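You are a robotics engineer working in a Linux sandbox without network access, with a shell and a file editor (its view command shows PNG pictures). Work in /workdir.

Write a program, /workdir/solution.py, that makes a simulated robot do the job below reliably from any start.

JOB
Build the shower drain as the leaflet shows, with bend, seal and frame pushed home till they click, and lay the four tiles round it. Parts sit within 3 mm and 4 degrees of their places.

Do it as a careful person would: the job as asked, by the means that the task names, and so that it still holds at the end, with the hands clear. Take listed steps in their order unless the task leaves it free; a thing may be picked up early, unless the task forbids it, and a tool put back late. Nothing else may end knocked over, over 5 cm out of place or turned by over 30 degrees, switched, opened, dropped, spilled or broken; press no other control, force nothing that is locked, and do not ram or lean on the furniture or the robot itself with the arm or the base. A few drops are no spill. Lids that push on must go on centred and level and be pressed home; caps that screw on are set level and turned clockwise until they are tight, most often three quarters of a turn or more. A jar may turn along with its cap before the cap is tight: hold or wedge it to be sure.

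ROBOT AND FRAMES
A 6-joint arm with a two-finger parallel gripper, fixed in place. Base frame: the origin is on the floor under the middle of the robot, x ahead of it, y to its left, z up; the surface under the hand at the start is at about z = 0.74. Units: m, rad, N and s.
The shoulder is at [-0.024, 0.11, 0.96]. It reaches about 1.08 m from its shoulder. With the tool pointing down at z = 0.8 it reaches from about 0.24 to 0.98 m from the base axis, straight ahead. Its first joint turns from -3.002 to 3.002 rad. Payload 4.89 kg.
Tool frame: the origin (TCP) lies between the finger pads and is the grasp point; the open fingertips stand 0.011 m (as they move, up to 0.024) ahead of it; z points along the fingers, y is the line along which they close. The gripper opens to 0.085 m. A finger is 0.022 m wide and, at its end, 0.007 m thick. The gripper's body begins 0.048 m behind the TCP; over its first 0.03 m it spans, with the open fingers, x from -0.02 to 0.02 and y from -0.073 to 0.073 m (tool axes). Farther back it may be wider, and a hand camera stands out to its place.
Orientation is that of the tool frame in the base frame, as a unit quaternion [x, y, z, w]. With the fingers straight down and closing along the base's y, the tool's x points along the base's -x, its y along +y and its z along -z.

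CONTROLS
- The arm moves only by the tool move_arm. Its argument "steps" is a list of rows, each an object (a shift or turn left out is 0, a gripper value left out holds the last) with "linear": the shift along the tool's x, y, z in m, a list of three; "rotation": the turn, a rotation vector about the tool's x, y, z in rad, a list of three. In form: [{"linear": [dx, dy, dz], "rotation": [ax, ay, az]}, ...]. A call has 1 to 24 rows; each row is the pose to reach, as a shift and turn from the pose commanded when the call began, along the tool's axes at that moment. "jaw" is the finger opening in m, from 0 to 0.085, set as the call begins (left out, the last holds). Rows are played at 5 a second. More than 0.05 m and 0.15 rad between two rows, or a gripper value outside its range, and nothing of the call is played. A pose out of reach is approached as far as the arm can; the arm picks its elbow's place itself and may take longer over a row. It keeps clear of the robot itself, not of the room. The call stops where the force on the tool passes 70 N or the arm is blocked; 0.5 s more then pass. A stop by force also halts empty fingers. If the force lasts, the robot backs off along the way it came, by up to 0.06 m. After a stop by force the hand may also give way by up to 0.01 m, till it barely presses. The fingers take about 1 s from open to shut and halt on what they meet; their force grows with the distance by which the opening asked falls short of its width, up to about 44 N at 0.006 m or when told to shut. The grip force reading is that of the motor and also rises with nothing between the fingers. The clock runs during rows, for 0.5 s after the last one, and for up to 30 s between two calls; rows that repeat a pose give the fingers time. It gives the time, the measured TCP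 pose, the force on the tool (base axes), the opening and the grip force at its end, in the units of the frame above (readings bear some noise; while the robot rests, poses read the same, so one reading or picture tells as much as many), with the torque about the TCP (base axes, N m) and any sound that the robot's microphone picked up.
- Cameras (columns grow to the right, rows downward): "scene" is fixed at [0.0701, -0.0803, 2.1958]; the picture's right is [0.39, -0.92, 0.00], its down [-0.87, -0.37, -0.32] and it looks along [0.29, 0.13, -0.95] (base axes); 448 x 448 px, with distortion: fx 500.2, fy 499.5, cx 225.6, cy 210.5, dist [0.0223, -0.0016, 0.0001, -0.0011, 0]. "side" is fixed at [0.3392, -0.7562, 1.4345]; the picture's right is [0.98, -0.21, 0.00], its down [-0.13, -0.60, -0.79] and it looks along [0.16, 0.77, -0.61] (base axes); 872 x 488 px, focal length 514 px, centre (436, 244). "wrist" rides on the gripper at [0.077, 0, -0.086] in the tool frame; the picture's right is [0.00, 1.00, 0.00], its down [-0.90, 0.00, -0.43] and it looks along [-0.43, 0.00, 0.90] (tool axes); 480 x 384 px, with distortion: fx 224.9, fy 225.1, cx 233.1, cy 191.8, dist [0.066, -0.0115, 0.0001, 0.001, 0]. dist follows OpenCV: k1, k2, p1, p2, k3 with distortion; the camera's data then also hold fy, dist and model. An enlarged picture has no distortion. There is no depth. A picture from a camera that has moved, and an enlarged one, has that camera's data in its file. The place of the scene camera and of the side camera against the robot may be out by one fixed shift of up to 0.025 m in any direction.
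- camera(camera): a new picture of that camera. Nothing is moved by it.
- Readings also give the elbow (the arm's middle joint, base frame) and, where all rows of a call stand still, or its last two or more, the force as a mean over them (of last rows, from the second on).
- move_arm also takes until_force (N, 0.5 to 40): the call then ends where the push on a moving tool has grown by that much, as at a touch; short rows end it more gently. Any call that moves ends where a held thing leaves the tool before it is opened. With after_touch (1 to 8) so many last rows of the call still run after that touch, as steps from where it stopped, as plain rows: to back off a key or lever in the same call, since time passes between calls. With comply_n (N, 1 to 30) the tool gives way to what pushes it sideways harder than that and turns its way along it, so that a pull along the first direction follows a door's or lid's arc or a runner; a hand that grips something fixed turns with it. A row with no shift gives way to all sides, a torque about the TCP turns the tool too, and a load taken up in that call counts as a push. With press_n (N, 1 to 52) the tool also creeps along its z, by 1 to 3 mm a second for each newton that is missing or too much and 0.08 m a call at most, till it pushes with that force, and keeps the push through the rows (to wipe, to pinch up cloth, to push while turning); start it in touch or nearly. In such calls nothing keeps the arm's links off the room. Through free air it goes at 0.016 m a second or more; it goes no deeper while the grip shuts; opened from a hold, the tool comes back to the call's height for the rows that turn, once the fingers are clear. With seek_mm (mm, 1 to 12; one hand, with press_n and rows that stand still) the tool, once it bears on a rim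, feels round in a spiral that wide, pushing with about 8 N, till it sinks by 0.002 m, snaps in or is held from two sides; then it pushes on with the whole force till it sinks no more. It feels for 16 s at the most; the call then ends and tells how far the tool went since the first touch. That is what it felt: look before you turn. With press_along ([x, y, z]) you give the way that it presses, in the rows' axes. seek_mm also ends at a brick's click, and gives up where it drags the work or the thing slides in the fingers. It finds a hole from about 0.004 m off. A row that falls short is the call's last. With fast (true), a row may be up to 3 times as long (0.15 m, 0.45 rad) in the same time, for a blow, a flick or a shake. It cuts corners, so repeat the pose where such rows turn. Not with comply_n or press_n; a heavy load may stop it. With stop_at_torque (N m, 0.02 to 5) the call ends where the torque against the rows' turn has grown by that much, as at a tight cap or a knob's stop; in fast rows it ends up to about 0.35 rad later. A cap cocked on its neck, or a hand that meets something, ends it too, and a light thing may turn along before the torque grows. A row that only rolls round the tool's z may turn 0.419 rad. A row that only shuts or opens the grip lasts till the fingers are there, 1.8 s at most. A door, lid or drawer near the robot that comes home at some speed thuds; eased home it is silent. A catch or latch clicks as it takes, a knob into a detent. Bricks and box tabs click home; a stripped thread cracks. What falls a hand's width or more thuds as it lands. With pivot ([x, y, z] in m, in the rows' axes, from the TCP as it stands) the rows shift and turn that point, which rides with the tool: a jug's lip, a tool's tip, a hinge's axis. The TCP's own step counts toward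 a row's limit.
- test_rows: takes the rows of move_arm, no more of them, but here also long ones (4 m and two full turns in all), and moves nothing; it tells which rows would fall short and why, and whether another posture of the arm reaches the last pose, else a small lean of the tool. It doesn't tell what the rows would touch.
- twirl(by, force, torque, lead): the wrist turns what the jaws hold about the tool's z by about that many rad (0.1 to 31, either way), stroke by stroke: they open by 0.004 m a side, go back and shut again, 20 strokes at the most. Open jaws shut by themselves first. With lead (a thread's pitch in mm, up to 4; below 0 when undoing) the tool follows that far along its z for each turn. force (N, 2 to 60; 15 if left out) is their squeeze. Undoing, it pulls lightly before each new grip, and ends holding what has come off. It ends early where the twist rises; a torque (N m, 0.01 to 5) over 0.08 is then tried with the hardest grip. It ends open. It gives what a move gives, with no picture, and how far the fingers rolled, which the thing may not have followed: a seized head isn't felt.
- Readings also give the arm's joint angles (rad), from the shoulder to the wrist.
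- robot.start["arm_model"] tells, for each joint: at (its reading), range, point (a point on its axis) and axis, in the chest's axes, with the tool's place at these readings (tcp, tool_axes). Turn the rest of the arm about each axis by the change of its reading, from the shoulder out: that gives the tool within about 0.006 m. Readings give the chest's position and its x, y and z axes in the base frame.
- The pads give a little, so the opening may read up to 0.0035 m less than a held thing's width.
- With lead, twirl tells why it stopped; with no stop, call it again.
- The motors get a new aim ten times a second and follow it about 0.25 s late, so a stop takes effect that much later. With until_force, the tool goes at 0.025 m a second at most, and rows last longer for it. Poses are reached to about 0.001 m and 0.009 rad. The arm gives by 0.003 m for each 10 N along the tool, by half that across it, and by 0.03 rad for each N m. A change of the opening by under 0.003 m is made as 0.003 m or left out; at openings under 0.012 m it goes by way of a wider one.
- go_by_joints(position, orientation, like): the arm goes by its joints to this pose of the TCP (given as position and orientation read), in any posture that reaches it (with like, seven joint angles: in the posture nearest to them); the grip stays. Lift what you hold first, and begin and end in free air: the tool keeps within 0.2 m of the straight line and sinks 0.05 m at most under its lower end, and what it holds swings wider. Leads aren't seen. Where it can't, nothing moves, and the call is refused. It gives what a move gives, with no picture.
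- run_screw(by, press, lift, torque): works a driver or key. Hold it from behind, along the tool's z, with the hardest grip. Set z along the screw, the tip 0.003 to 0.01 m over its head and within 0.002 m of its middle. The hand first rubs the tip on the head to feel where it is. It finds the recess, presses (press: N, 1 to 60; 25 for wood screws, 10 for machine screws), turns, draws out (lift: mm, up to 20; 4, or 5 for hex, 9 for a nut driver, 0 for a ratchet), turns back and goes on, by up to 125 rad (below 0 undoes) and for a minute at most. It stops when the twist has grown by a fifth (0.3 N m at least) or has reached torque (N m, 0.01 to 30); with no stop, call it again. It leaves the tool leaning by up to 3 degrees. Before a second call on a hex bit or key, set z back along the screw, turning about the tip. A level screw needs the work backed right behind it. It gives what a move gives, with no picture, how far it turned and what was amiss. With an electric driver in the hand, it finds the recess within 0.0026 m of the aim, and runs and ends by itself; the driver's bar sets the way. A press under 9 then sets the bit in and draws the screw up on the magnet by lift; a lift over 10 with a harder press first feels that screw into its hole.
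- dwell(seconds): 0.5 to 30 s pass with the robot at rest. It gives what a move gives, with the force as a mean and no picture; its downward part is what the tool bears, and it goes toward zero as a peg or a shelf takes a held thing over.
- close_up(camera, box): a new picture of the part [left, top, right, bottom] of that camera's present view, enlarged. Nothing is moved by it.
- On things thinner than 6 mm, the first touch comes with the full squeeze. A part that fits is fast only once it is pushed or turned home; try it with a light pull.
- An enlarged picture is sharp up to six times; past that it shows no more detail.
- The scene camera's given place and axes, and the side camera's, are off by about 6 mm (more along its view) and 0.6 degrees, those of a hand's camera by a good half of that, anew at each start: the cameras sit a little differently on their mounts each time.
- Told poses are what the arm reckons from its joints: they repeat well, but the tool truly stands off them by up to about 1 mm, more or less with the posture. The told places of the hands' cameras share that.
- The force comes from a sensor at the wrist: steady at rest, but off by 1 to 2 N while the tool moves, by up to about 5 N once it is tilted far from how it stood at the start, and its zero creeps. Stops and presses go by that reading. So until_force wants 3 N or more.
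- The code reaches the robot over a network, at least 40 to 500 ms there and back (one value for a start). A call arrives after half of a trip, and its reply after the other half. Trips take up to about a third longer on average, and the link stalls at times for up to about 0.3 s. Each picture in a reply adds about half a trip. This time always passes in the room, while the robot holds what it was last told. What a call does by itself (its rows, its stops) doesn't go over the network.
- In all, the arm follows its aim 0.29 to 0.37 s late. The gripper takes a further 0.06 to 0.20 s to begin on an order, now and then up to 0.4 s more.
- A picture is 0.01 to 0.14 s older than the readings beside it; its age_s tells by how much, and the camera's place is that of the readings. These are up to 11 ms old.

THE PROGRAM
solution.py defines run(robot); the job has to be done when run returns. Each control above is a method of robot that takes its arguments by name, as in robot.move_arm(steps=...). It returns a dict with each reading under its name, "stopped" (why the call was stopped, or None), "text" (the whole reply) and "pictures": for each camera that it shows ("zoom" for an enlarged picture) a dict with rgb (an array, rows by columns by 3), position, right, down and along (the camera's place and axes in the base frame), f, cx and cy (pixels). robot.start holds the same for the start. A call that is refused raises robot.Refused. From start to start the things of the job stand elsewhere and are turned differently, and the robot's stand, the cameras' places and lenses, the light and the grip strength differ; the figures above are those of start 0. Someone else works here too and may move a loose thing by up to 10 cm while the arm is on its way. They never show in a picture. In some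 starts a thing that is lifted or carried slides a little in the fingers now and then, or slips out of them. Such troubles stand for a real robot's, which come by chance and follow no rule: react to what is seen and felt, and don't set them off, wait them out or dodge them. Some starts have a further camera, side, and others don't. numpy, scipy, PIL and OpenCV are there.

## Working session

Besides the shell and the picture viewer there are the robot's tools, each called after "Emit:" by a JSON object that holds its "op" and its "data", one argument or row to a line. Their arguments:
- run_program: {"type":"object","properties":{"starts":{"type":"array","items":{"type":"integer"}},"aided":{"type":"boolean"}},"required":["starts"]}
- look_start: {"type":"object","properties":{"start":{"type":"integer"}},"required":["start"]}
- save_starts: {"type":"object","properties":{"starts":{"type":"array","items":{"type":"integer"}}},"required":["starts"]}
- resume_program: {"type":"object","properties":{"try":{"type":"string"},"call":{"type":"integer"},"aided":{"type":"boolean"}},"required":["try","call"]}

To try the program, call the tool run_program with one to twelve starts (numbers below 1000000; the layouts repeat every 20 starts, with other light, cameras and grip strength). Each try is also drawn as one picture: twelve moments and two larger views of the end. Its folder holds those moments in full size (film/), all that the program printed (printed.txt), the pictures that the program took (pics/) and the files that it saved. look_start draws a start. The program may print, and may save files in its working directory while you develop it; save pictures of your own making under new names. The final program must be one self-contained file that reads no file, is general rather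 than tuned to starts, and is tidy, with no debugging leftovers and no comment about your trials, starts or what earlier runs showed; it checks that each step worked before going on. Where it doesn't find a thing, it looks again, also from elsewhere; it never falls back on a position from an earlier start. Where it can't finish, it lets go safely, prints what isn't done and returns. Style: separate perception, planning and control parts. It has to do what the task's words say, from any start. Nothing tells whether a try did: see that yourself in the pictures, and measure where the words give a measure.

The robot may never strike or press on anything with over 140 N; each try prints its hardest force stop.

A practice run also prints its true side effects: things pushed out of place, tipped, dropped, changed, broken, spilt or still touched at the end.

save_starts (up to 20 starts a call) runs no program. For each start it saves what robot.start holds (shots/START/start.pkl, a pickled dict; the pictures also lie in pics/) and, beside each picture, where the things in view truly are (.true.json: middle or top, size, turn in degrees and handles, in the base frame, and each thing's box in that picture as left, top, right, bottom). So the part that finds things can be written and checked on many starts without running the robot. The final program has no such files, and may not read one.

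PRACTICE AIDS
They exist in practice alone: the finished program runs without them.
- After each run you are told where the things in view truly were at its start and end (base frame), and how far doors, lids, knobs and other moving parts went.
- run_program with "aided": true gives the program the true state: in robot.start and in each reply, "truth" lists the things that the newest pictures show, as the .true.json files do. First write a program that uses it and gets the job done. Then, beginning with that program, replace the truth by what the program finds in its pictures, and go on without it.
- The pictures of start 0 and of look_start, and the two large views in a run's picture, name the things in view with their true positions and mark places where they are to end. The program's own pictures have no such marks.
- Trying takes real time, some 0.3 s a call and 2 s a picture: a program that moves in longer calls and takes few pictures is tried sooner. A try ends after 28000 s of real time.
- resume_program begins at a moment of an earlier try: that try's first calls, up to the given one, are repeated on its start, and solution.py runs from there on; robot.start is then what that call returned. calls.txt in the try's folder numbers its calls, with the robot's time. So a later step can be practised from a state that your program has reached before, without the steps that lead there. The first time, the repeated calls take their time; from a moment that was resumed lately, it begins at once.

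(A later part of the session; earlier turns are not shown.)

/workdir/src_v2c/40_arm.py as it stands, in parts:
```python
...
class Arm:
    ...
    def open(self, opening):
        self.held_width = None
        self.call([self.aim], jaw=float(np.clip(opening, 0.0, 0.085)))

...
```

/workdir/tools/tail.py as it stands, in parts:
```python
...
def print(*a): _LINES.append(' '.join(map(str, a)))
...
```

Emit:
{"op": "run_program", "data": {
  "starts": [200,201,202,203,204,205,206,207,208,209]
}}

```text
start 200: the program ran to its end; ended at 667 s after 374 calls; force stops 0; side effects: none; picture: runs/026_start200/film.png
truly, at the start (base frame, m): trap cup middle [0.65, -0.292, 0.772], turned 42.0 degrees; dip tube middle [0.636, -0.391, 0.761], turned 81.0 degrees; hair sieve middle [0.568, -0.149, 0.746], turned -88.0 degrees; drain grate middle [0.418, -0.326, 0.76], turned -82.0 degrees; blue floor tile middle [0.321, 0.36, 0.745], turned -32.0 degrees; white floor tile middle [0.57, 0.236, 0.745], turned 25.0 degrees; blue floor tile middle [0.412, 0.056, 0.745], turned 104.0 degrees; white floor tile middle [0.637, 0.339, 0.745], turned 3.0 degrees; waste bend middle [0.536, 0.534, 0.765], turned 48.0 degrees; lip seal middle [0.659, -0.164, 0.746], turned -95.0 degrees; drain frame middle [0.363, -0.163, 0.76], turned -58.0 degrees; grate rest middle [0.418, -0.326, 0.749], turned -82.0 degrees
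truly, at the end (base frame, m): trap cup middle [0.63, 0.027, 0.793], turned 66.0 degrees; dip tube middle [0.63, 0.027, 0.792], turned 113.0 degrees; hair sieve middle [0.63, 0.027, 0.819], turned -58.0 degrees; drain grate middle [0.631, 0.027, 0.83], turned -89.0 degrees; blue floor tile middle [0.552, 0.054, 0.827], turned -90.0 degrees; white floor tile middle [0.604, -0.051, 0.827], turned 0.0 degrees; blue floor tile middle [0.708, 0.0, 0.827], turned 90.0 degrees; white floor tile middle [0.656, 0.105, 0.827], turned 0.0 degrees; waste bend middle [0.648, -0.149, 0.776], turned 22.0 degrees; lip seal middle [0.63, 0.027, 0.816], turned -76.0 degrees; drain frame middle [0.63, 0.027, 0.812], turned 1.0 degrees; shower drain leaflet middle [0.878, -0.045, 0.873], turned -90.0 degrees
bend: the fingers closed to 0 mm, not 19 mm
The drain is built and the tiles are laid.

start 201: the program ran to its end; ended at 675 s after 352 calls; force stops 0; side effects: none; picture: runs/026_start201/film.png
truly, at the start (base frame, m): trap cup middle [0.705, -0.243, 0.772], turned 29.0 degrees; dip tube middle [0.557, -0.344, 0.761], turned -128.0 degrees; hair sieve middle [0.698, -0.365, 0.746], turned 167.0 degrees; drain grate middle [0.407, -0.404, 0.76], turned -89.0 degrees; blue floor tile middle [0.487, 0.419, 0.745], turned 8.0 degrees; white floor tile middle [0.417, 0.047, 0.745], turned 64.0 degrees; blue floor tile middle [0.451, 0.258, 0.745], turned 68.0 degrees; white floor tile middle [0.633, 0.284, 0.745], turned 93.0 degrees; waste bend middle [0.572, 0.576, 0.765], turned 17.0 degrees; lip seal middle [0.36, -0.109, 0.746], turned 76.0 degrees; drain frame middle [0.548, -0.202, 0.76], turned -107.0 degrees
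truly, at the end (base frame, m): trap cup middle [0.63, 0.028, 0.793], turned 47.0 degrees; dip tube middle [0.63, 0.028, 0.792], turned -84.0 degrees; hair sieve middle [0.63, 0.027, 0.819], turned -163.0 degrees; drain grate middle [0.63, 0.027, 0.83], turned -91.0 degrees; blue floor tile middle [0.708, -0.001, 0.827], turned -91.0 degrees; white floor tile middle [0.656, 0.105, 0.827], turned 180.0 degrees; blue floor tile middle [0.551, 0.054, 0.827], turned 90.0 degrees; white floor tile middle [0.603, -0.051, 0.827], turned 0.0 degrees; waste bend middle [0.648, -0.149, 0.776], turned -144.0 degrees; lip seal middle [0.63, 0.027, 0.816], turned 101.0 degrees; drain frame middle [0.63, 0.027, 0.812], turned -91.0 degrees; shower drain leaflet middle [0.888, -0.02, 0.873], turned -91.0 degrees
truly, parts that move: panel lift winch crank turns from 0 (shut) to 4320 (open) degrees: -0 at the start, -0 to -0 on the way, -0 at the end
The drain is built and the tiles are laid.

start 202: the program ran to its end; ended at 708 s after 362 calls; force stops 0; side effects: none; picture: runs/026_start202/film.png
truly, at the start (base frame, m): trap cup middle [0.787, -0.48, 0.772], turned 78.0 degrees; dip tube middle [0.466, -0.215, 0.761], turned 134.0 degrees; hair sieve middle [0.75, -0.269, 0.746], turned -163.0 degrees; drain grate middle [0.504, -0.393, 0.76], turned -70.0 degrees; blue floor tile middle [0.595, 0.444, 0.745], turned -8.0 degrees; white floor tile middle [0.527, 0.247, 0.745], turned 20.0 degrees; blue floor tile middle [0.736, 0.26, 0.745], turned 113.0 degrees; white floor tile middle [0.584, 0.361, 0.745], turned -3.0 degrees; waste bend middle [0.634, 0.542, 0.765], turned 48.0 degrees; lip seal middle [0.5, 0.105, 0.746], turned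 -16.0 degrees; drain frame middle [0.525, -0.044, 0.76], turned 105.0 degrees
truly, at the end (base frame, m): trap cup middle [0.78, 0.027, 0.793], turned 102.0 degrees; dip tube middle [0.78, 0.027, 0.792], turned 160.0 degrees; hair sieve middle [0.781, 0.027, 0.819], turned -133.0 degrees; drain grate middle [0.781, 0.027, 0.83], turned -90.0 degrees; blue floor tile middle [0.702, 0.053, 0.827], turned -90.0 degrees; white floor tile middle [0.807, 0.105, 0.827], turned 0.0 degrees; blue floor tile middle [0.858, 0.0, 0.827], turned 90.0 degrees; white floor tile middle [0.754, -0.052, 0.827], turned 0.0 degrees; waste bend middle [0.798, -0.149, 0.776], turned -2.0 degrees; lip seal middle [0.78, 0.027, 0.816], turned -30.0 degrees; drain frame middle [0.78, 0.027, 0.812], turned 90.0 degrees; shower drain leaflet middle [1.031, 0.032, 0.873], turned -90.0 degrees
trap cup: it slipped out of the fingers
white tile: it slipped out of the fingers
The drain is built and the tiles are laid.

start 203: the program ran to its end; ended at 762 s after 395 calls; force stops 0; side effects: none; picture: runs/026_start203/film.png
truly, at the start (base frame, m): trap cup middle [0.505, -0.748, 0.772], turned -84.0 degrees; dip tube middle [0.522, -0.624, 0.761], turned -32.0 degrees; hair sieve middle [0.473, -0.562, 0.746], turned 129.0 degrees; drain grate middle [0.183, -0.66, 0.76], turned -110.0 degrees; blue floor tile middle [0.896, -0.129, 0.745], turned -53.0 degrees; white floor tile middle [0.623, -0.167, 0.745], turned 139.0 degrees; blue floor tile middle [0.46, -0.26, 0.745], turned -146.0 degrees; white floor tile middle [0.767, -0.299, 0.745], turned -67.0 degrees; waste bend middle [0.931, -0.013, 0.765], turned 0.0 degrees; lip seal middle [0.383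, -0.447, 0.746], turned -4.0 degrees; drain frame middle [0.232, -0.392, 0.76], turned 105.0 degrees
truly, at the end (base frame, m): trap cup middle [0.642, -0.461, 0.793], turned -67.0 degrees; dip tube middle [0.641, -0.462, 0.792], turned -13.0 degrees; hair sieve middle [0.641, -0.462, 0.819], turned 130.0 degrees; drain grate middle [0.641, -0.463, 0.83], turned -135.0 degrees; blue floor tile middle [0.605, -0.388, 0.827], turned -135.0 degrees; white floor tile middle [0.567, -0.499, 0.827], turned 135.0 degrees; blue floor tile middle [0.678, -0.537, 0.827], turned -135.0 degrees; white floor tile middle [0.715, -0.426, 0.827], turned -45.0 degrees; waste bend middle [0.529, -0.599, 0.776], turned -7.0 degrees; lip seal middle [0.641, -0.462, 0.816], turned 16.0 degrees; drain frame middle [0.641, -0.462, 0.812], turned 135.0 degrees; shower drain leaflet middle [0.808, -0.683, 0.873], turned -132.0 degrees
sieve: the fingers closed to 0 mm, not 19 mm
The drain is built and the tiles are laid.

start 204: the program ran to its end; ended at 732 s after 369 calls; force stops 0; side effects: none; picture: runs/026_start204/film.png
truly, at the start (base frame, m): trap cup middle [0.751, -0.355, 0.772], turned 162.0 degrees; dip tube middle [0.627, -0.449, 0.761], turned -101.0 degrees; hair sieve middle [0.424, 0.049, 0.746], turned -110.0 degrees; drain grate middle [0.396, -0.345, 0.76], turned -96.0 degrees; blue floor tile middle [0.318, 0.34, 0.745], turned -120.0 degrees; white floor tile middle [0.528, 0.291, 0.745], turned 0.0 degrees; blue floor tile middle [0.548, 0.204, 0.745], turned 0.0 degrees; white floor tile middle [0.538, 0.365, 0.745], turned 177.0 degrees; waste bend middle [0.473, 0.572, 0.765], turned 67.0 degrees; lip seal middle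 [0.361, -0.114, 0.746], turned 69.0 degrees; drain frame middle [0.598, -0.214, 0.76], turned 28.0 degrees; grate rest middle [0.396, -0.345, 0.749], turned -96.0 degrees; shower drain leaflet middle [0.895, 0.007, 0.873], turned -94.0 degrees
truly, at the end (base frame, m): trap cup middle [0.63, 0.027, 0.793], turned -173.0 degrees; dip tube middle [0.63, 0.027, 0.792], turned -58.0 degrees; hair sieve middle [0.63, 0.027, 0.819], turned -110.0 degrees; drain grate middle [0.63, 0.027, 0.83], turned -89.0 degrees; blue floor tile middle [0.551, 0.054, 0.827], turned -90.0 degrees; white floor tile middle [0.657, 0.106, 0.827], turned 0.0 degrees; blue floor tile middle [0.708, 0.002, 0.827], turned -90.0 degrees; white floor tile middle [0.604, -0.051, 0.827], turned -180.0 degrees; waste bend middle [0.647, -0.149, 0.776], turned 178.0 degrees; lip seal middle [0.63, 0.027, 0.816], turned 97.0 degrees; drain frame middle [0.63, 0.027, 0.812], turned 91.0 degrees; shower drain leaflet middle [0.895, 0.007, 0.873], turned -94.0 degrees
truly, parts that move: panel lift winch crank turns from 0 (shut) to 4320 (open) degrees: -0 at the start, -0 to -0 on the way, -0 at the end
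bend: the fingers met something on their way down
The drain is built and the tiles are laid.

start 205: the program ran to its end; ended at 694 s after 342 calls; force stops 0; side effects: none; picture: runs/026_start205/film.png
truly, at the start (base frame, m): trap cup middle [0.269, -0.206, 0.772], turned -147.0 degrees; dip tube middle [0.527, -0.363, 0.761], turned -80.0 degrees; hair sieve middle [0.743, -0.181, 0.746], turned -48.0 degrees; drain grate middle [0.401, -0.383, 0.76], turned -95.0 degrees; blue floor tile middle [0.503, 0.499, 0.745], turned -6.0 degrees; white floor tile middle [0.573, 0.249, 0.745], turned -2.0 degrees; blue floor tile middle [0.399, 0.236, 0.745], turned -100.0 degrees; white floor tile middle [0.638, 0.366, 0.745], turned 36.0 degrees; waste bend middle [0.515, 0.641, 0.765], turned 39.0 degrees; lip seal middle [0.394, 0.002, 0.746], turned -31.0 degrees; drain frame middle [0.512, -0.211, 0.76], turned -108.0 degrees; shower drain leaflet middle [0.885, 0.105, 0.873], turned -92.0 degrees
truly, at the end (base frame, m): trap cup middle [0.63, 0.077, 0.793], turned -83.0 degrees; dip tube middle [0.63, 0.077, 0.792], turned -34.0 degrees; hair sieve middle [0.631, 0.077, 0.819], turned -32.0 degrees; drain grate middle [0.631, 0.077, 0.83], turned -90.0 degrees; blue floor tile middle [0.708, 0.05, 0.827], turned -90.0 degrees; white floor tile middle [0.604, -0.001, 0.827], turned 0.0 degrees; blue floor tile middle [0.552, 0.104, 0.827], turned -90.0 degrees; white floor tile middle [0.656, 0.156, 0.827], turned 0.0 degrees; waste bend middle [0.647, -0.099, 0.776], turned 6.0 degrees; lip seal middle [0.63, 0.077, 0.816], turned -17.0 degrees; drain frame middle [0.63, 0.077, 0.812], turned -90.0 degrees; shower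 drain leaflet middle [0.885, 0.105, 0.873], turned -92.0 degrees
truly, parts that move: panel lift winch crank turns from 0 (shut) to 4320 (open) degrees: -0 at the start, -0 to -0 on the way, -0 at the end
dip tube: the fingers met something on their way down
The drain is built and the tiles are laid.

start 206: the program ran to its end; ended at 714 s after 416 calls; force stops 0; side effects: none; picture: runs/026_start206/film.png
truly, at the start (base frame, m): trap cup middle [0.686, -0.251, 0.772], turned 55.0 degrees; dip tube middle [0.707, -0.476, 0.761], turned -140.0 degrees; hair sieve middle [0.782, -0.281, 0.746], turned -167.0 degrees; drain grate middle [0.553, -0.475, 0.76], turned -116.0 degrees; blue floor tile middle [0.642, 0.403, 0.745], turned 4.0 degrees; white floor tile middle [0.713, 0.171, 0.745], turned -180.0 degrees; blue floor tile middle [0.48, 0.108, 0.745], turned 19.0 degrees; white floor tile middle [0.572, 0.301, 0.745], turned -3.0 degrees; waste bend middle [0.559, 0.525, 0.765], turned 16.0 degrees; lip seal middle [0.458, -0.023, 0.746], turned -137.0 degrees; drain frame middle [0.458, -0.247, 0.76], turned 164.0 degrees
truly, at the end (base frame, m): trap cup middle [0.73, -0.023, 0.793], turned 74.0 degrees; dip tube middle [0.73, -0.023, 0.792], turned -116.0 degrees; hair sieve middle [0.73, -0.023, 0.819], turned -152.0 degrees; drain grate middle [0.731, -0.023, 0.83], turned -90.0 degrees; blue floor tile middle [0.652, 0.004, 0.827], turned -90.0 degrees; white floor tile middle [0.704, -0.101, 0.827], turned -180.0 degrees; blue floor tile middle [0.808, -0.05, 0.827], turned 90.0 degrees; white floor tile middle [0.757, 0.055, 0.827], turned 0.0 degrees; waste bend middle [0.748, -0.199, 0.776], turned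 -80.0 degrees; lip seal middle [0.73, -0.023, 0.816], turned -133.0 degrees; drain frame middle [0.73, -0.023, 0.812], turned 180.0 degrees; shower drain leaflet middle [0.988, -0.055, 0.873], turned -97.0 degrees
grate: it slipped out of the fingers
The drain is built and the tiles are laid.

start 207: the program ran to its end; ended at 1074 s after 524 calls; force stops 0; side effects: none; picture: runs/026_start207/film.png
truly, at the start (base frame, m): trap cup middle [0.777, -0.375, 0.772], turned -71.0 degrees; dip tube middle [0.84, -0.106, 0.761], turned -142.0 degrees; hair sieve middle [0.728, -0.205, 0.746], turned 49.0 degrees; drain grate middle [0.577, -0.376, 0.76], turned -114.0 degrees; blue floor tile middle [0.513, 0.598, 0.745], turned -82.0 degrees; white floor tile middle [0.546, 0.175, 0.745], turned -133.0 degrees; blue floor tile middle [0.855, 0.495, 0.745], turned -177.0 degrees; white floor tile middle [0.624, 0.43, 0.745], turned 3.0 degrees; waste bend middle [0.63, 0.598, 0.765], turned 56.0 degrees; lip seal middle [0.577, -0.05, 0.746], turned 171.0 degrees; drain frame middle [0.572, -0.199, 0.76], turned -109.0 degrees
truly, at the end (base frame, m): trap cup middle [0.78, 0.077, 0.792], turned -31.0 degrees; dip tube middle [0.78, 0.076, 0.792], turned -136.0 degrees; hair sieve middle [0.78, 0.077, 0.819], turned 79.0 degrees; drain grate middle [0.78, 0.077, 0.83], turned -90.0 degrees; blue floor tile middle [0.858, 0.051, 0.827], turned -90.0 degrees; white floor tile middle [0.754, -0.002, 0.827], turned -180.0 degrees; blue floor tile middle [0.702, 0.104, 0.827], turned 90.0 degrees; white floor tile middle [0.806, 0.155, 0.827], turned 0.0 degrees; waste bend middle [0.797, -0.099, 0.776], turned 120.0 degrees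; lip seal middle [0.78, 0.077, 0.816], turned -172.0 degrees; drain frame middle [0.78, 0.077, 0.812], turned -90.0 degrees; shower drain leaflet middle [1.04, 0.1, 0.873], turned -96.0 degrees
truly, parts that move: panel lift winch crank turns from 0 (shut) to 4320 (open) degrees: -0 at the start, -0 to -0 on the way, -0 at the end
bend: it slipped out of the fingers
bend: it did not click
bend: the fingers met something on their way down
bend: it did not click
The drain is built and the tiles are laid.

start 208: the program ran to its end; ended at 1516 s after 502 calls; force stops 0; side effects: none; picture: runs/026_start208/film.png
truly, at the start (base frame, m): trap cup middle [0.745, -0.078, 0.772], turned -51.0 degrees; dip tube middle [0.652, -0.303, 0.761], turned 171.0 degrees; hair sieve middle [0.476, 0.153, 0.746], turned 48.0 degrees; drain grate middle [0.514, -0.325, 0.76], turned -63.0 degrees; blue floor tile middle [0.578, 0.536, 0.745], turned -4.0 degrees; white floor tile middle [0.635, 0.4, 0.745], turned 5.0 degrees; blue floor tile middle [0.495, 0.305, 0.745], turned -165.0 degrees; white floor tile middle [0.33, 0.432, 0.745], turned -127.0 degrees; waste bend middle [0.584, 0.645, 0.765], turned 83.0 degrees; lip seal middle [0.446, 0.029, 0.746], turned -157.0 degrees; drain frame middle [0.411, -0.134, 0.76], turned -107.0 degrees
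truly, at the end (base frame, m): trap cup middle [0.68, 0.127, 0.792], turned -34.0 degrees; dip tube middle [0.68, 0.127, 0.792], turned -138.0 degrees; hair sieve middle [0.68, 0.126, 0.819], turned 48.0 degrees; drain grate middle [0.681, 0.127, 0.83], turned -91.0 degrees; blue floor tile middle [0.602, 0.154, 0.827], turned -90.0 degrees; white floor tile middle [0.654, 0.049, 0.827], turned 0.0 degrees; blue floor tile middle [0.759, 0.101, 0.827], turned 90.0 degrees; white floor tile middle [0.707, 0.205, 0.827], turned 180.0 degrees; waste bend middle [0.698, -0.049, 0.776], turned 175.0 degrees; lip seal middle [0.68, 0.127, 0.816], turned -150.0 degrees; drain frame middle [0.68, 0.127, 0.812], turned -91.0 degrees; shower drain leaflet middle [0.961, 0.133, 0.873], turned -91.0 degrees
white tile: it does not come down on the floor piece
The drain is built and the tiles are laid.

start 209: the program ran to its end; ended at 695 s after 346 calls; force stops 0; side effects: none; picture: runs/026_start209/film.png
truly, at the start (base frame, m): trap cup middle [0.364, -0.199, 0.772], turned 178.0 degrees; dip tube middle [0.728, -0.482, 0.761], turned -99.0 degrees; hair sieve middle [0.679, -0.38, 0.746], turned -79.0 degrees; drain grate middle [0.527, -0.502, 0.76], turned -61.0 degrees; blue floor tile middle [0.539, 0.339, 0.745], turned 6.0 degrees; white floor tile middle [0.51, 0.117, 0.745], turned -9.0 degrees; blue floor tile middle [0.744, 0.148, 0.745], turned -123.0 degrees; white floor tile middle [0.572, 0.25, 0.745], turned 0.0 degrees; waste bend middle [0.608, 0.474, 0.765], turned 43.0 degrees; lip seal middle [0.459, -0.044, 0.746], turned -125.0 degrees; drain frame middle [0.545, -0.341, 0.76], turned 4.0 degrees
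truly, at the end (base frame, m): trap cup middle [0.681, -0.073, 0.793], turned -137.0 degrees; dip tube middle [0.68, -0.073, 0.792], turned -70.0 degrees; hair sieve middle [0.68, -0.072, 0.819], turned -58.0 degrees; drain grate middle [0.681, -0.073, 0.83], turned -90.0 degrees; blue floor tile middle [0.758, -0.1, 0.827], turned -90.0 degrees; white floor tile middle [0.706, 0.005, 0.827], turned 0.0 degrees; blue floor tile middle [0.601, -0.046, 0.827], turned -90.0 degrees; white floor tile middle [0.654, -0.151, 0.827], turned 0.0 degrees; waste bend middle [0.697, -0.249, 0.776], turned 20.0 degrees; lip seal middle [0.68, -0.073, 0.816], turned -126.0 degrees; drain frame middle [0.68, -0.073, 0.812], turned 90.0 degrees; shower drain leaflet middle [0.954, -0.106, 0.873], turned -91.0 degrees
sieve: the fingers closed to 0 mm, not 19 mm
The drain is built and the tiles are laid.
```

```bash
cd /workdir; cat runs/026_start208/printed.txt; awk '{print}' runs/026_start208/calls.txt | cut -c1-150 | sed -n '1,12p'; python - <<'E'
import re
for s in (207,208):
    L=open(f'/workdir/runs/026_start{s}/calls.txt').read().splitlines()
    print(s,L[5][:200])
E
```

```text
white tile: it does not come down on the floor piece
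The drain is built and the tiles are laid.
1 0.1 s camera
2 3.9 s move_arm
3 4.0 s camera
4 6.2 s move_arm
5 6.3 s camera
6 8.3 s move_arm
7 8.4 s camera
8 12.2 s move_arm
9 12.2 s camera
10 14.2 s move_arm
11 14.3 s camera
12 18.1 s move_arm
207 6 8.8 s move_arm
208 6 8.3 s move_arm
```

View /workdir/runs/026_start208/film.png

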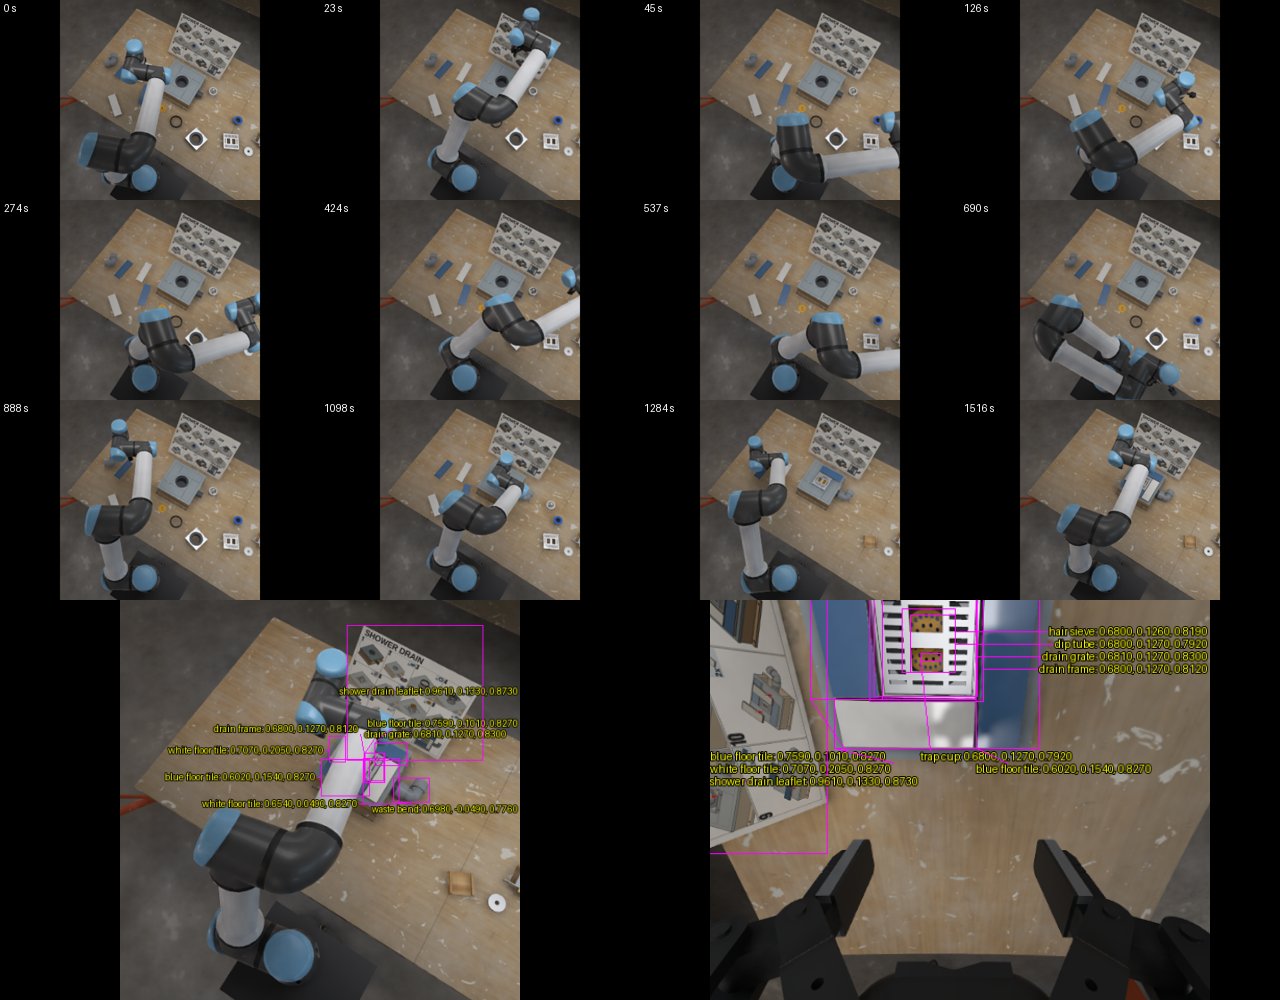

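View /workdir/runs/026_start207/film.png

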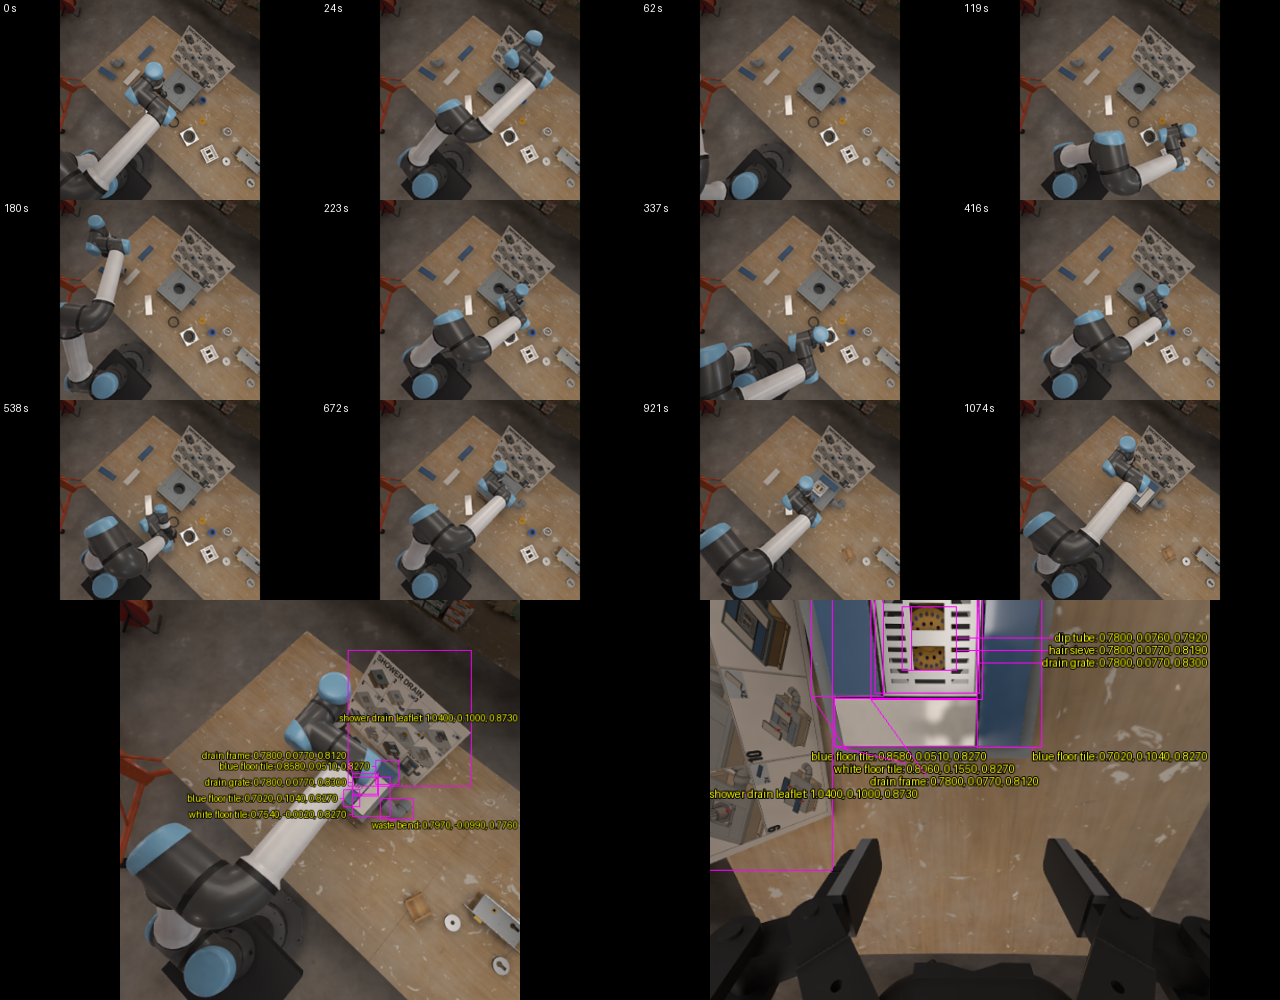

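```bash
cd /workdir && sed -n 1,215p src/50_job.py
```

```text
# ======================================================================================
# The job
# ======================================================================================

class Scout:
    """Takes the hand camera round and keeps what is known of the bench up to date."""

    def __init__(self, robot):
        self.arm = Arm(robot)
        self.eye = Eye(robot, self.arm)
        self.linkage = self.arm.linkage
        self.bench = None
        self.planner = None
        self.held = None  # the part in the hand
        self.hold = None  # the tool's pose in that part's axes

    def go_over(self, tool, **options):
        """Rises clear of everything, and only then travels to over a pose."""
        clear, *goals = self.planner.route(self.arm.aim, tool, self.held, self.hold)
        if clear[2, 3] > self.arm.aim[2, 3] + 0.003:
            self.arm.move(clear)
        self.arm.travel(*goals, **options)

    def look_from(self, point, yaw, pitch):
        with suppress(Setback):  # a picture from short of that point serves as well
            self.arm.travel(self.linkage.drawn_in(self.eye.standing_at(point, yaw, pitch)), jaw=0.085)
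        return self.eye.look()

    def overview(self, azimuth, distance=0.62):
        return self.look_from(place(spin(azimuth), (distance, 0, BENCH_LEVEL + 0.47)), azimuth + QUARTER, 0.2)

    def look_at(self, points, distance, slants):
        """Enlarged views of some points from above, one for each sideways slant."""
        middle = (points.min(0) + points.max(0)) / 2
        yaw = self.linkage.handy_yaw(middle, yaw_of(self.arm.aim), 2.4)
        views = []
        for slant in slants:
            eye = middle + distance * place(spin(yaw), (-0.2, slant, 1))
            with suppress(OutOfReach):
                self.go_over(self.eye.standing_at(eye, yaw, 0), jaw=0.085)
            views.append(self.eye.zoom(points, 0.015))
        return views

    def find_board(self):
        for distance, degrees in product((0.62, 0.5, 0.72), (0, -18, 18, -36, 36, -54, 54, -72)):
            board = detect_board(self.overview(np.radians(degrees), distance))
            if board is not None and self.measure_board(board):
                return
        raise Setback('the floor piece was not found')

    def measure_board(self, board):
        """Finds, from its tile marks, the floor piece's pose and the hand camera's true place."""
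        bearing = self.linkage.bearing(pointing_down(board[:3, 3], 0))
        sides = np.sort(wrap(heading(board) + np.arange(4) * QUARTER - bearing))
        views = []
        for stands in ([(-0.19, 0.0, 0.29, -0.2), (0.0, 0.07, 0.3, 0.3)], [(-0.03, 0.0, 0.15, 0.0)]):
            sides = sides[::-1]
            for side, (*point, pitch) in product(sides, stands):
                eye = board[:3, 3] + place(spin(bearing + side), point)
                views.append(self.look_from(eye, bearing + np.clip(side, -2.5, 2.5), pitch))
            found = calibrate(views, BOARD, board)
            tint = np.median(blueness(np.vstack([view.colours(BOARD, found.pose) for view in views])))
            board = turn_to_outlet(views, found.pose, tint) if found.support > 0.7 else None
            if board is None:
                self.eye.mount_error[:] = 0
                return False
        self.bench = Bench(board, tint)
        self.planner = Planner(self.bench, self.linkage)
        self.arm.move(shift(z=0.15) @ self.arm.aim)
        return True

    def take_stock(self):
        """Looks the bench over and notes where the parts lie."""
        bench = self.bench
        ahead = np.arctan2(bench.board[1, 3], bench.board[0, 3])
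        bench.views = [self.overview(ahead + azimuth) for azimuth in np.radians(np.arange(-54, 55, 18))]
        for part in bench.parts:
            if part.kind not in TILES:
                for found in survey(bench.views, part.kind, bench.level, bench.tint, 1):
                    bench.note(part, found.pose)
        for found in survey(bench.views, TILE, bench.level, bench.tint, 4):
            kind = colour_of_tile(bench.views, found.pose, bench.tint)
            unseen = [part for part in bench.parts if part.kind in TILES and part.lost]
            bench.note(max(unseen, key=lambda part: part.kind is kind), found.pose)

    def identify(self, part, views, guesses, spread, reach):
        """The best sighting of a part that any of the guesses leads to, or None; lying flat is favoured."""
        bench, shape, screens = self.bench, part.kind.shape, self.bench.screens(part)
        fits = [fit(views, shape, guess, spread, reach, screens) for guess in guesses]
        fits.sort(key=lambda found: -found.support)
        best = None
        for rank, found in enumerate(fits):
            if spread is LOOSE and rank < 2 and found.support > 0.3 and not (best and best.support > 0.85):
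                found = polish(views, shape, found, screens)
            if spread is LOOSE and (level := bench.levelled(part.kind, found.pose)) is not None:
                flat = fit(views, shape, level, LYING, 0.002, screens)
                found = flat if flat.support > found.support - 0.15 else found
            if (found.support > (best.support if best else 0.55) and bench.allows(part, found.pose)
                    and any(looks_like(view, part.kind, found.pose, bench.tint, screens) for view in views)):
                best = found
        return best

    def look_closely(self, part):
        """Measures a part that stands upright, from where the hand will come down on it; False if it is gone."""
        bench, grip = self.bench, self.planner.choose_grip(part, self.arm.aim)
        yaw = self.linkage.handy_yaw(part.middle, yaw_of(grip.tool if grip else self.arm.aim), 2.7)
        self.go_over(pointing_down((*part.middle[:2], part.pose[2, 3] + 0.145), yaw), jaw=0.085)
        view = self.eye.zoom(part.hull, 0.02)
        guesses = propose([view], part.kind, [shift(z=part.pose[2, 3])], part.middle, 0.03, bench.tint, 2)
        found = self.identify(part, [view], [part.pose] + guesses, LYING, 0.002)
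        if found is None or found.support < 0.7 or found.in_sight < 0.5:
            return False
        bench.note(part, found.pose)
        return True

    def measure(self, part, pose):
        """Measures a part, in any attitude, from two sides; False if it is not near that pose."""
        views = self.look_at(place(pose, part.kind.shape.hull), 0.18, (-0.3, 0.3))
        near_seat = apart(pose, part.seat) < 0.025
        found = self.identify(part, views, [pose, part.seat] if near_seat else [pose], LOOSE, 0.004)
        guess = found.pose if found else pose
        if part.kind in TILES and near_seat and tilt(guess) < QUARTER:
            found = find_laid_tile(views, guess, self.bench.top)
        if found is not None:
            self.bench.note(part, found.pose)
        return found is not None

    def spot(self, part, views, point):
        """The sighting of a part that lies round a point, flat or else anyhow; None if there is none."""
        bench, kind = self.bench, part.kind
        found = None
        for flat in (True, False):
            if found is None or found.support < 0.85:
                rough = propose(views, kind, bench.rests(kind, point, flat), point, 0.15, bench.tint, 3)
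                guesses = triangulate(views, kind, rough, point, 0.15, 6) + ([found.pose] if found else [])
                found = self.identify(part, views, guesses, LOOSE, 0.005)
        return found

    def seek(self, part, point):
        """Seeks a part round a point; False if it is not there."""
        point = np.r_[point[:2], self.bench.level + 0.04]
        found = self.spot(part, self.look_at(point + ring(170, 0), 0.3, (0.3, -0.3, 0)), point)
        return found is not None and found.support > 0.65 and self.measure(part, found.pose)

    def locate(self, part):
        """Finds a part where it was, else near there, else anywhere on the bench."""
        if not part.lost:
            stands_free = self.bench.levelled(part.kind, part.pose) is not None and not part.within(0.03, 20)
            if (stands_free and self.look_closely(part)) or self.measure(part, part.pose):
                return
        if not any(self.seek(part, point) for point in self.planner.search_points(part)):
            raise Defeat(f'the {part.kind.name} was not found')

    def check_hold(self):
        """Measures how the held part sits in the fingers."""
        kind = self.held.kind
        view = self.eye.zoom(place(self.arm.pose @ inv(self.hold), kind.shape.hull), 0.012)
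        found = find_in_hand(view, kind, self.hold, self.bench.screens(self.held))
        if found.support < 0.5:
            raise Setback('it does not sit in the fingers as it should')
        self.hold = inv(found.pose) @ view.tool


class Handler(Scout):
    """Picks up, sets down and shifts the parts."""

    def handier(self, tool):
        """The pose or its twin with the fingers swapped, whichever suits the arm better."""
        return min(tool, tool @ spin(np.pi), key=lambda pose: self.planner.effort(pose, self.arm.aim))

    def approach(self, tool, opening):
        """Brings the open fingers down to a pose, feeling their way."""
        near = self.linkage.drawn_in(shift(*0.04 * way_up(tool)) @ tool)
        self.go_over(near, jaw=opening)
        self.arm.travel(near)
        if self.arm.feel(tool, step=0.005) > 0.002:
            raise Setback('the fingers met something on their way down')

    def grasp(self, part, grip):
        part.tried_grips.append(grip.tool)
        self.approach(grip.tool, grip.pinch.opening)
        self.arm.grip(grip.pinch.width)
        self.held, self.hold = part, inv(part.pose) @ self.arm.pose

    def pick_up(self, part, grip):
        arm, way_out = self.arm, self.planner.way_out(part)
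        self.grasp(part, grip)
        if way_out.any():
            arm.move(shift(z=0.0015) @ arm.aim, shift(*way_out + 0.0015 * Z) @ arm.aim, step=0.006)
        arm.move(self.linkage.drawn_in(shift(z=0.02) @ arm.aim), step=0.01)

    def let_go(self, play=0.008):
        part, self.held = self.held, None
        part.pose = self.arm.pose @ inv(self.hold)
        part.lost = not self.arm.holds()
        part.upside_down &= tilt(part.pose) > QUARTER
        self.arm.open(self.arm.opening + play)

    def set_aside(self):
        """Sets the held part down on a free spot of the bench, as upright as the hand allows."""
        arm, part = self.arm, self.held
        part.pose = arm.pose @ inv(self.hold)
        for tool in islice(self.planner.places_aside(part, self.hold, arm.opening, arm.aim), 5):
            with suppress(OutOfReach):
                self.go_over(tool)
                arm.move(shift(z=0.07) @ tool)
                if arm.feel(shift(z=-0.002) @ tool, step=0.005) < 0.02:
                    break
        else:
            raise Setback('there is no free spot to set it down')
        self.let_go(0.016)
        if lean_of(tool) > 0.3:
            back = -tool[:3, 2] * [1, 1, 0]
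            back = unit(back - (back @ tool[:3, 1]) * tool[:3, 1])
            arm.move(shift(*0.003 * Z + (part.kind.radius + 0.02) * back) @ arm.aim, step=0.015)
```

```bash
cd /workdir && cat src/25_find.py; sed -n 1,175p runs/026_start208/calls.txt | awk '{printf "%s:%s%s ", $1,$2,substr($4,1,1)}'; echo; ls runs/026_start208/pics | grep png | wc -l;  ls runs/026_start208/pics | grep png | head -90 | tr '\n' ' '
```

```text
def looks_like(view, kind, pose, board_tint, screens=()):
    """Whether a good share of the spots where a part's skin would be have its colour."""
    colours = view.colours(kind.shape, pose, screens)
    if len(colours) < 4:
        return False
    low, high = kind.back_tint if kind.back_tint and place(inv(pose), view.eye)[2] < 0 else kind.tint
    dazzled = np.percentile(colours.max(1), 25) > 245 and low < 0 < high
    return (kind.shade[0] < np.median(colours) / view.brightness < kind.shade[1]
            and (dazzled or low < np.percentile(blueness(colours), 75) - board_tint < high))


def propose(views, kind, rests, middle, radius, board_tint, count):
    """Rough poses, in the last view, of a part that lies round a point in one of the rests; likeliest first."""
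    step = np.clip(radius / 80, 0.001, 0.0025)
    maps, scored = {}, []
    for rest in rests:
        height = round(place(rest, kind.shape.points)[:, 2].mean(), 2)
        if height not in maps:
            maps[height] = EdgeMap(views[-1], middle, radius + kind.radius, height, step)
        period = kind.period if abs(rest[2, 2]) > 0.999 else 2 * np.pi
        scored += maps[height].search(kind.shape, rest, period, count)
    scored.sort(key=lambda entry: -entry[0])
    return list(islice((pose for _, pose in scored
                        if any(looks_like(view, kind, pose, board_tint) for view in views)), 150))


def triangulate(views, kind, guesses, middle, radius, count):
    """The best few guesses from the last view, each moved along its line of sight to suit all views."""
    maps = [EdgeMap(view, middle, radius + kind.radius + 0.03, middle[2], 0.0018) for view in views]
    rated = []
    for guess in guesses:
        shifts = np.arange(-0.021, 0.022, 0.003)[:, None] * unit(views[-1].eye - place(guess, kind.middle))
        scores = sum(edge_map.rate(kind.shape, guess, shifts) for edge_map in maps)
        rated.append((scores.max(), shift(*shifts[scores.argmax()]) @ guess))
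    distinct = []
    for _, pose in sorted(rated, key=lambda entry: -entry[0]):
        if all(norm(place(pose - other, kind.shape.points), axis=1).max() > 0.008 for other in distinct[:count]):
            distinct.append(pose)
    return distinct[:count]


def polish(views, shape, found, screens):
    """Fits again from poses round a sighting, for as long as that betters it."""
    for _ in range(4):
        if found.support > 0.85:
            break
        middle = place(found.pose, shape.points.mean(0))
        nudges = [turned_about(middle, axis) for axis in ring(120, 0, count=6)]
        best = clearest(fit(views, shape, shift(z=rise) @ nudge @ found.pose, LOOSE, 0.003, screens)
                        for nudge, rise in product(nudges, (-0.003, 0.003)))
        if best.support < found.support + 0.03:
            break
        found = best
    return found


def survey(views, kind, level, board_tint, count):
    """The clearest sightings, in overviews, of parts of a kind that stand upright on the bench."""
    rests = [kind.resting(level + height) for height in kind.stands_on]
    sightings = []
    for view in views:
        for guess in propose([view], kind, rests, view.eye, 0.42, board_tint, count + 3):
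            found = fit([view], kind.shape, guess, LYING, 0.005)
            if found.support > 0.72 and found.in_sight > 0.6 and looks_like(view, kind, found.pose, board_tint):
                sightings.append(found)
    distinct = []
    for found in sorted(sightings, key=lambda found: -found.support * min(1.0, found.in_sight + 0.15)):
        if all(apart(found.pose, other.pose) > 0.045 for other in distinct):
            distinct.append(found)
    return distinct[:count]


def colour_of_tile(views, pose, board_tint):
    """The kind of a tile, by the bluest that it looks in the nearest views; glare pales it in the others."""
    nearest = sorted(views, key=lambda view: apart(view.pose, pose))[:3]
    tints = blueness(np.vstack([view.colours(TILE.shape, pose) for view in nearest])) - board_tint
    return BLUE_TILE if len(tints) and np.percentile(tints, 85) > 0.05 else WHITE_TILE


def find_in_hand(view, kind, hold, screens):
    """The sighting of a held part; it counts as having slid, above all inward, only if that fits clearly better."""
    tool, held = view.tool, inv(hold)
    best = fast = clearest(fit([view], kind.shape, tool @ shift(y=y) @ held, HELD_FAST, 0.002, screens, tool[:3, :3])
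                           for y in (0, 0.0013, -0.0013))
    droop = [0.07 * np.sign(held[1, 3]) * X] if abs(held[1, 3]) > 0.025 else []  # a ring held by its wall
    swings = [ORIGIN, *droop, 0.14 * Y, -0.14 * Y]
    for aside, swing, down in product((0, 0.005, -0.005), swings, (0, 0.004, 0.008, 0.012, 0.016)):
        if best.support > 0.85:
            break
        guess = tool @ shift(aside, 0, down) @ turned_about(0.015 * Z, swing) @ held
        found = fit([view], kind.shape, guess, SLID, 0.003, screens, tool[:3, :3])
        inward = (place(fast.pose, kind.middle) - place(found.pose, kind.middle)) @ tool[:3, 2]
        if found.support > max(best.support, fast.support + 0.12 + 40 * max(inward, 0)):
            best = found
    return best


def find_laid_tile(views, guess, level):
    """The sighting, or None, of a tile among joints and marks that look like its edges; lying flat is favoured."""
    starts = [shift(*guess[:2, 3], level) @ spin(heading(guess)) @ shift(x, y)
              for x, y in product((0, -0.005, 0.005, -0.01, 0.01), (0, -0.005, 0.005))]
    for view in views:
        peaks = EdgeMap(view, guess[:3, 3], 0.11, level + 0.01, 0.001).search(TILE_FACE, shift(z=level), np.pi, 2)
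        starts += [pose for _, pose in peaks if apart(pose, guess) < 0.035]
    flat = clearest(fit(views, TILE_FACE, start, LYING, 0.003) for start in starts)
    riding = fit(views, TILE_FACE, guess, LOOSE, 0.001)
    best = riding if riding.support > max(flat.support + 0.2, 0.65) else flat
    return best if best.support > 0.5 else None


def detect_board(view):
    """The floor piece's pose but for quarter turns, or None."""
    level = BENCH_LEVEL + BOARD_HEIGHT
    outline = Shape(6)
    outline.rectangle(-120, 120, -120, 120, 0)
    outline.circles((45, 0))
    for _, guess in EdgeMap(view, view.eye, 0.5, level, 0.003).search(outline, shift(z=level), QUARTER, 3):
        rough = fit([view], outline, guess, LYING * [1, 1, 50, 1, 1, 1], 0.008)
        found = fit([view], BOARD, rough.pose, LYING * [1, 1, 50, 100, 100, 1], 0.005)
        if found.in_sight > 0.5 and found.support > 0.85 and rough.support > 0.6:
            return shift(*found.pose[:3, 3]) @ spin(heading(found.pose))
    return None


def turn_to_outlet(views, board, board_tint):
    """The floor piece's pose, turned by quarters so that its x runs along the outlet."""
    def evidence(pose):
        total = 0.0
        for view in views:
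            pipe = pose @ OUTLET_PLACE
            match = EdgeMatch(view, OUTLET, pipe, 0.001, [(BOARD, pose)])
            colours = view.colours(OUTLET, pipe)
            if place(inv(pose), view.eye)[0] > 0.12 and len(match.points) > 20 and len(colours):
                total = max(total, support_of([match], pipe) - abs(np.median(blueness(colours)) - board_tint))
        return total
    best = max((board @ spin(k * QUARTER) for k in range(4)), key=evidence)
    return best if evidence(best) > 0.4 else None


def bare_bench(views, xs, ys, level, board_tint):
    """For each point of a grid, how far it is from anything that does not look like bare wood."""
    votes = np.zeros((len(xs), len(ys)))
    for view in views:
        picture, valid = view.from_above(xs, ys, level)
        tint = blueness(picture) - board_tint
        near = np.hypot(xs[:, None] - view.eye[0], ys - view.eye[1]) < 0.4
        wood = (tint < -0.3) & (tint > -1.0) & (picture.mean(2) > 0.5 * view.brightness)
        votes += (valid & near) * np.where(wood, 1, -1)
    step = xs[1] - xs[0]
    spot = np.ones((int(0.018 / step),) * 2, bool)
    return ndimage.distance_transform_edt(ndimage.binary_closing(votes > 0, spot)) * step


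class Eye:
    """The hand camera."""

    def __init__(self, robot, arm):
        self.robot, self.arm = robot, arm
        self.mount_error = np.zeros(6)
        self.lens = self.look()
        self.mount = inv(arm.pose) @ self.lens.told

    def view(self, reply, name):
        self.arm.listen(reply)
        return View(reply['pictures'][name], self.mount_error, self.arm.pose, self.arm.opening)

    def look(self):
        return self.view(self.robot.camera(camera='wrist'), 'wrist')

    def zoom(self, points, margin):
        """An enlarged view that holds the points and a margin round them."""
        self.lens.told = self.arm.pose @ self.mount
        pixels = self.lens.project(points)
        full, extra = self.lens.size, margin * self.lens.scale_at(points.mean(0))
        low, high = np.clip([pixels.min(0) - extra, pixels.max(0) + extra], 0, full)
        size = full * np.clip(((high - low) / full).max(), 0.2, 0.95)
        corner = np.clip((low + high - size) / 2, 0, full - size)
        box = [int(round(value)) for value in (*corner, *(corner + size))]
        return self.view(self.robot.close_up(camera='wrist', box=box), 'zoom')

    def standing_at(self, point, yaw, pitch):
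        """The tool pose that brings the camera to a point."""
        return pointing_down(point, yaw, pitch) @ shift(*-self.mount[:3, 3])


1:0.1c 2:3.9m 3:4.0c 4:6.2m 5:6.3c 6:8.3m 7:8.4c 8:12.2m 9:12.2c 10:14.2m 11:14.3c 12:18.1m 13:18.2c 14:20.2m 15:20.3c 16:23.1m 17:23.1c 18:25.1m 19:25.2c 20:27.8m 21:27.9c 22:30.7m 23:30.8c 24:34.6m 25:34.7c 26:38.5m 27:38.6c 28:41.3m 29:45.2m 30:45.3c 31:47.5m 32:47.6c 33:49.8m 34:49.9c 35:52.0m 36:52.2c 37:54.3m 38:54.4c 39:56.6m 40:56.7c 41:58.9m 42:59.0c 43:90.5m 44:90.6c 45:92.6m 46:92.7c 47:94.3m 48:94.3c 49:126.1m 50:126.2c 51:128.4m 52:128.5c 53:130.1m 54:130.2c 55:162.1m 56:162.2c 57:164.4m 58:164.5c 59:166.1m 60:166.4c 61:199.4m 62:200.7m 63:200.8c 64:203.1m 65:203.2c 66:204.8m 67:204.9c 68:237.7m 69:237.8c 70:239.8m 71:239.9c 72:241.4m 73:241.5c 74:274.3m 75:274.4c 76:276.4m 77:276.5c 78:278.2m 79:278.3c 80:311.7m 81:313.1m 82:313.1c 83:315.1m 84:315.2c 85:317.0m 86:317.1c 87:349.7m 88:349.8c 89:351.6m 90:351.7c 91:353.2m 92:353.3c 93:387.3m 94:387.4c 95:389.6m 96:389.7c 97:391.3m 98:391.4c 99:423.9m 100:424.0c 101:425.8m 102:425.9c 103:427.3m 104:427.4c 105:461.6m 106:461.7c 107:463.6m 108:463.7c 109:465.5m 110:465.7c 111:499.4m 112:499.5c 113:501.4m 114:501.5c 115:503.1m 116:503.2c 117:536.8m 118:536.9c 119:538.8m 120:539.1c 121:540.9m 122:541.0c 123:576.0m 124:577.3m 125:577.4c 126:579.2m 127:579.3c 128:581.0m 129:581.1c 130:614.5m 131:615.8m 132:615.9c 133:617.9m 134:618.0c 135:619.8m 136:619.9c 137:652.7m 138:652.8c 139:654.8m 140:654.9c 141:656.6m 142:656.8c 143:689.7m 144:689.8c 145:691.8m 146:691.9c 147:693.7m 148:693.8c 149:726.2m 150:726.3c 151:728.1m 152:728.2c 153:731.3m 154:731.4c 155:733.4m 156:733.5c 157:735.3m 158:735.4c 159:768.1m 160:768.2c 161:769.6m 162:769.7c 163:771.3m 164:771.4c 165:806.7m 166:808.1m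 167:808.1c 168:810.3m 169:810.4c 170:812.0m 171:812.1c 172:846.7m 173:848.0m 174:848.1c 175:850.3m 
158
000_scene.png 000_side.png 000_wrist.png 001_wrist.png 003_wrist.png 006_wrist.png 008_wrist.png 011_wrist.png 013_wrist.png 016_wrist.png 018_wrist.png 020_wrist.png 023_wrist.png 025_wrist.png 028_wrist.png 030_wrist.png 033_wrist.png 037_wrist.png 039_wrist.png 041_wrist.png 044_wrist.png 046_wrist.png 048_wrist.png 051_wrist.png 054_zoom.png 056_zoom.png 058_zoom.png 061_zoom.png 063_zoom.png 065_zoom.png 068_zoom.png 070_zoom.png 072_zoom.png 076_zoom.png 078_zoom.png 080_zoom.png 083_zoom.png 085_zoom.png 087_zoom.png 090_zoom.png 092_zoom.png 094_zoom.png 098_zoom.png 100_zoom.png 102_zoom.png 105_zoom.png 107_zoom.png 109_zoom.png 112_zoom.png 114_zoom.png 116_zoom.png 119_zoom.png 121_zoom.png 123_zoom.png 126_zoom.png 128_zoom.png 130_zoom.png 133_zoom.png 135_zoom.png 137_zoom.png 140_zoom.png 142_zoom.png 144_zoom.png 148_zoom.png 150_zoom.png 152_zoom.png 156_zoom.png 158_zoom.png 160_zoom.png 163_zoom.png 165_zoom.png 167_zoom.png 170_zoom.png 172_zoom.png 174_zoom.png 177_zoom.png 179_zoom.png 181_zoom.png 183_zoom.png 185_zoom.png 188_zoom.png 190_zoom.png 192_zoom.png 195_zoom.png 198_zoom.png 200_zoom.png 203_zoom.png 205_zoom.png 207_zoom.png 211_zoom.png 
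```

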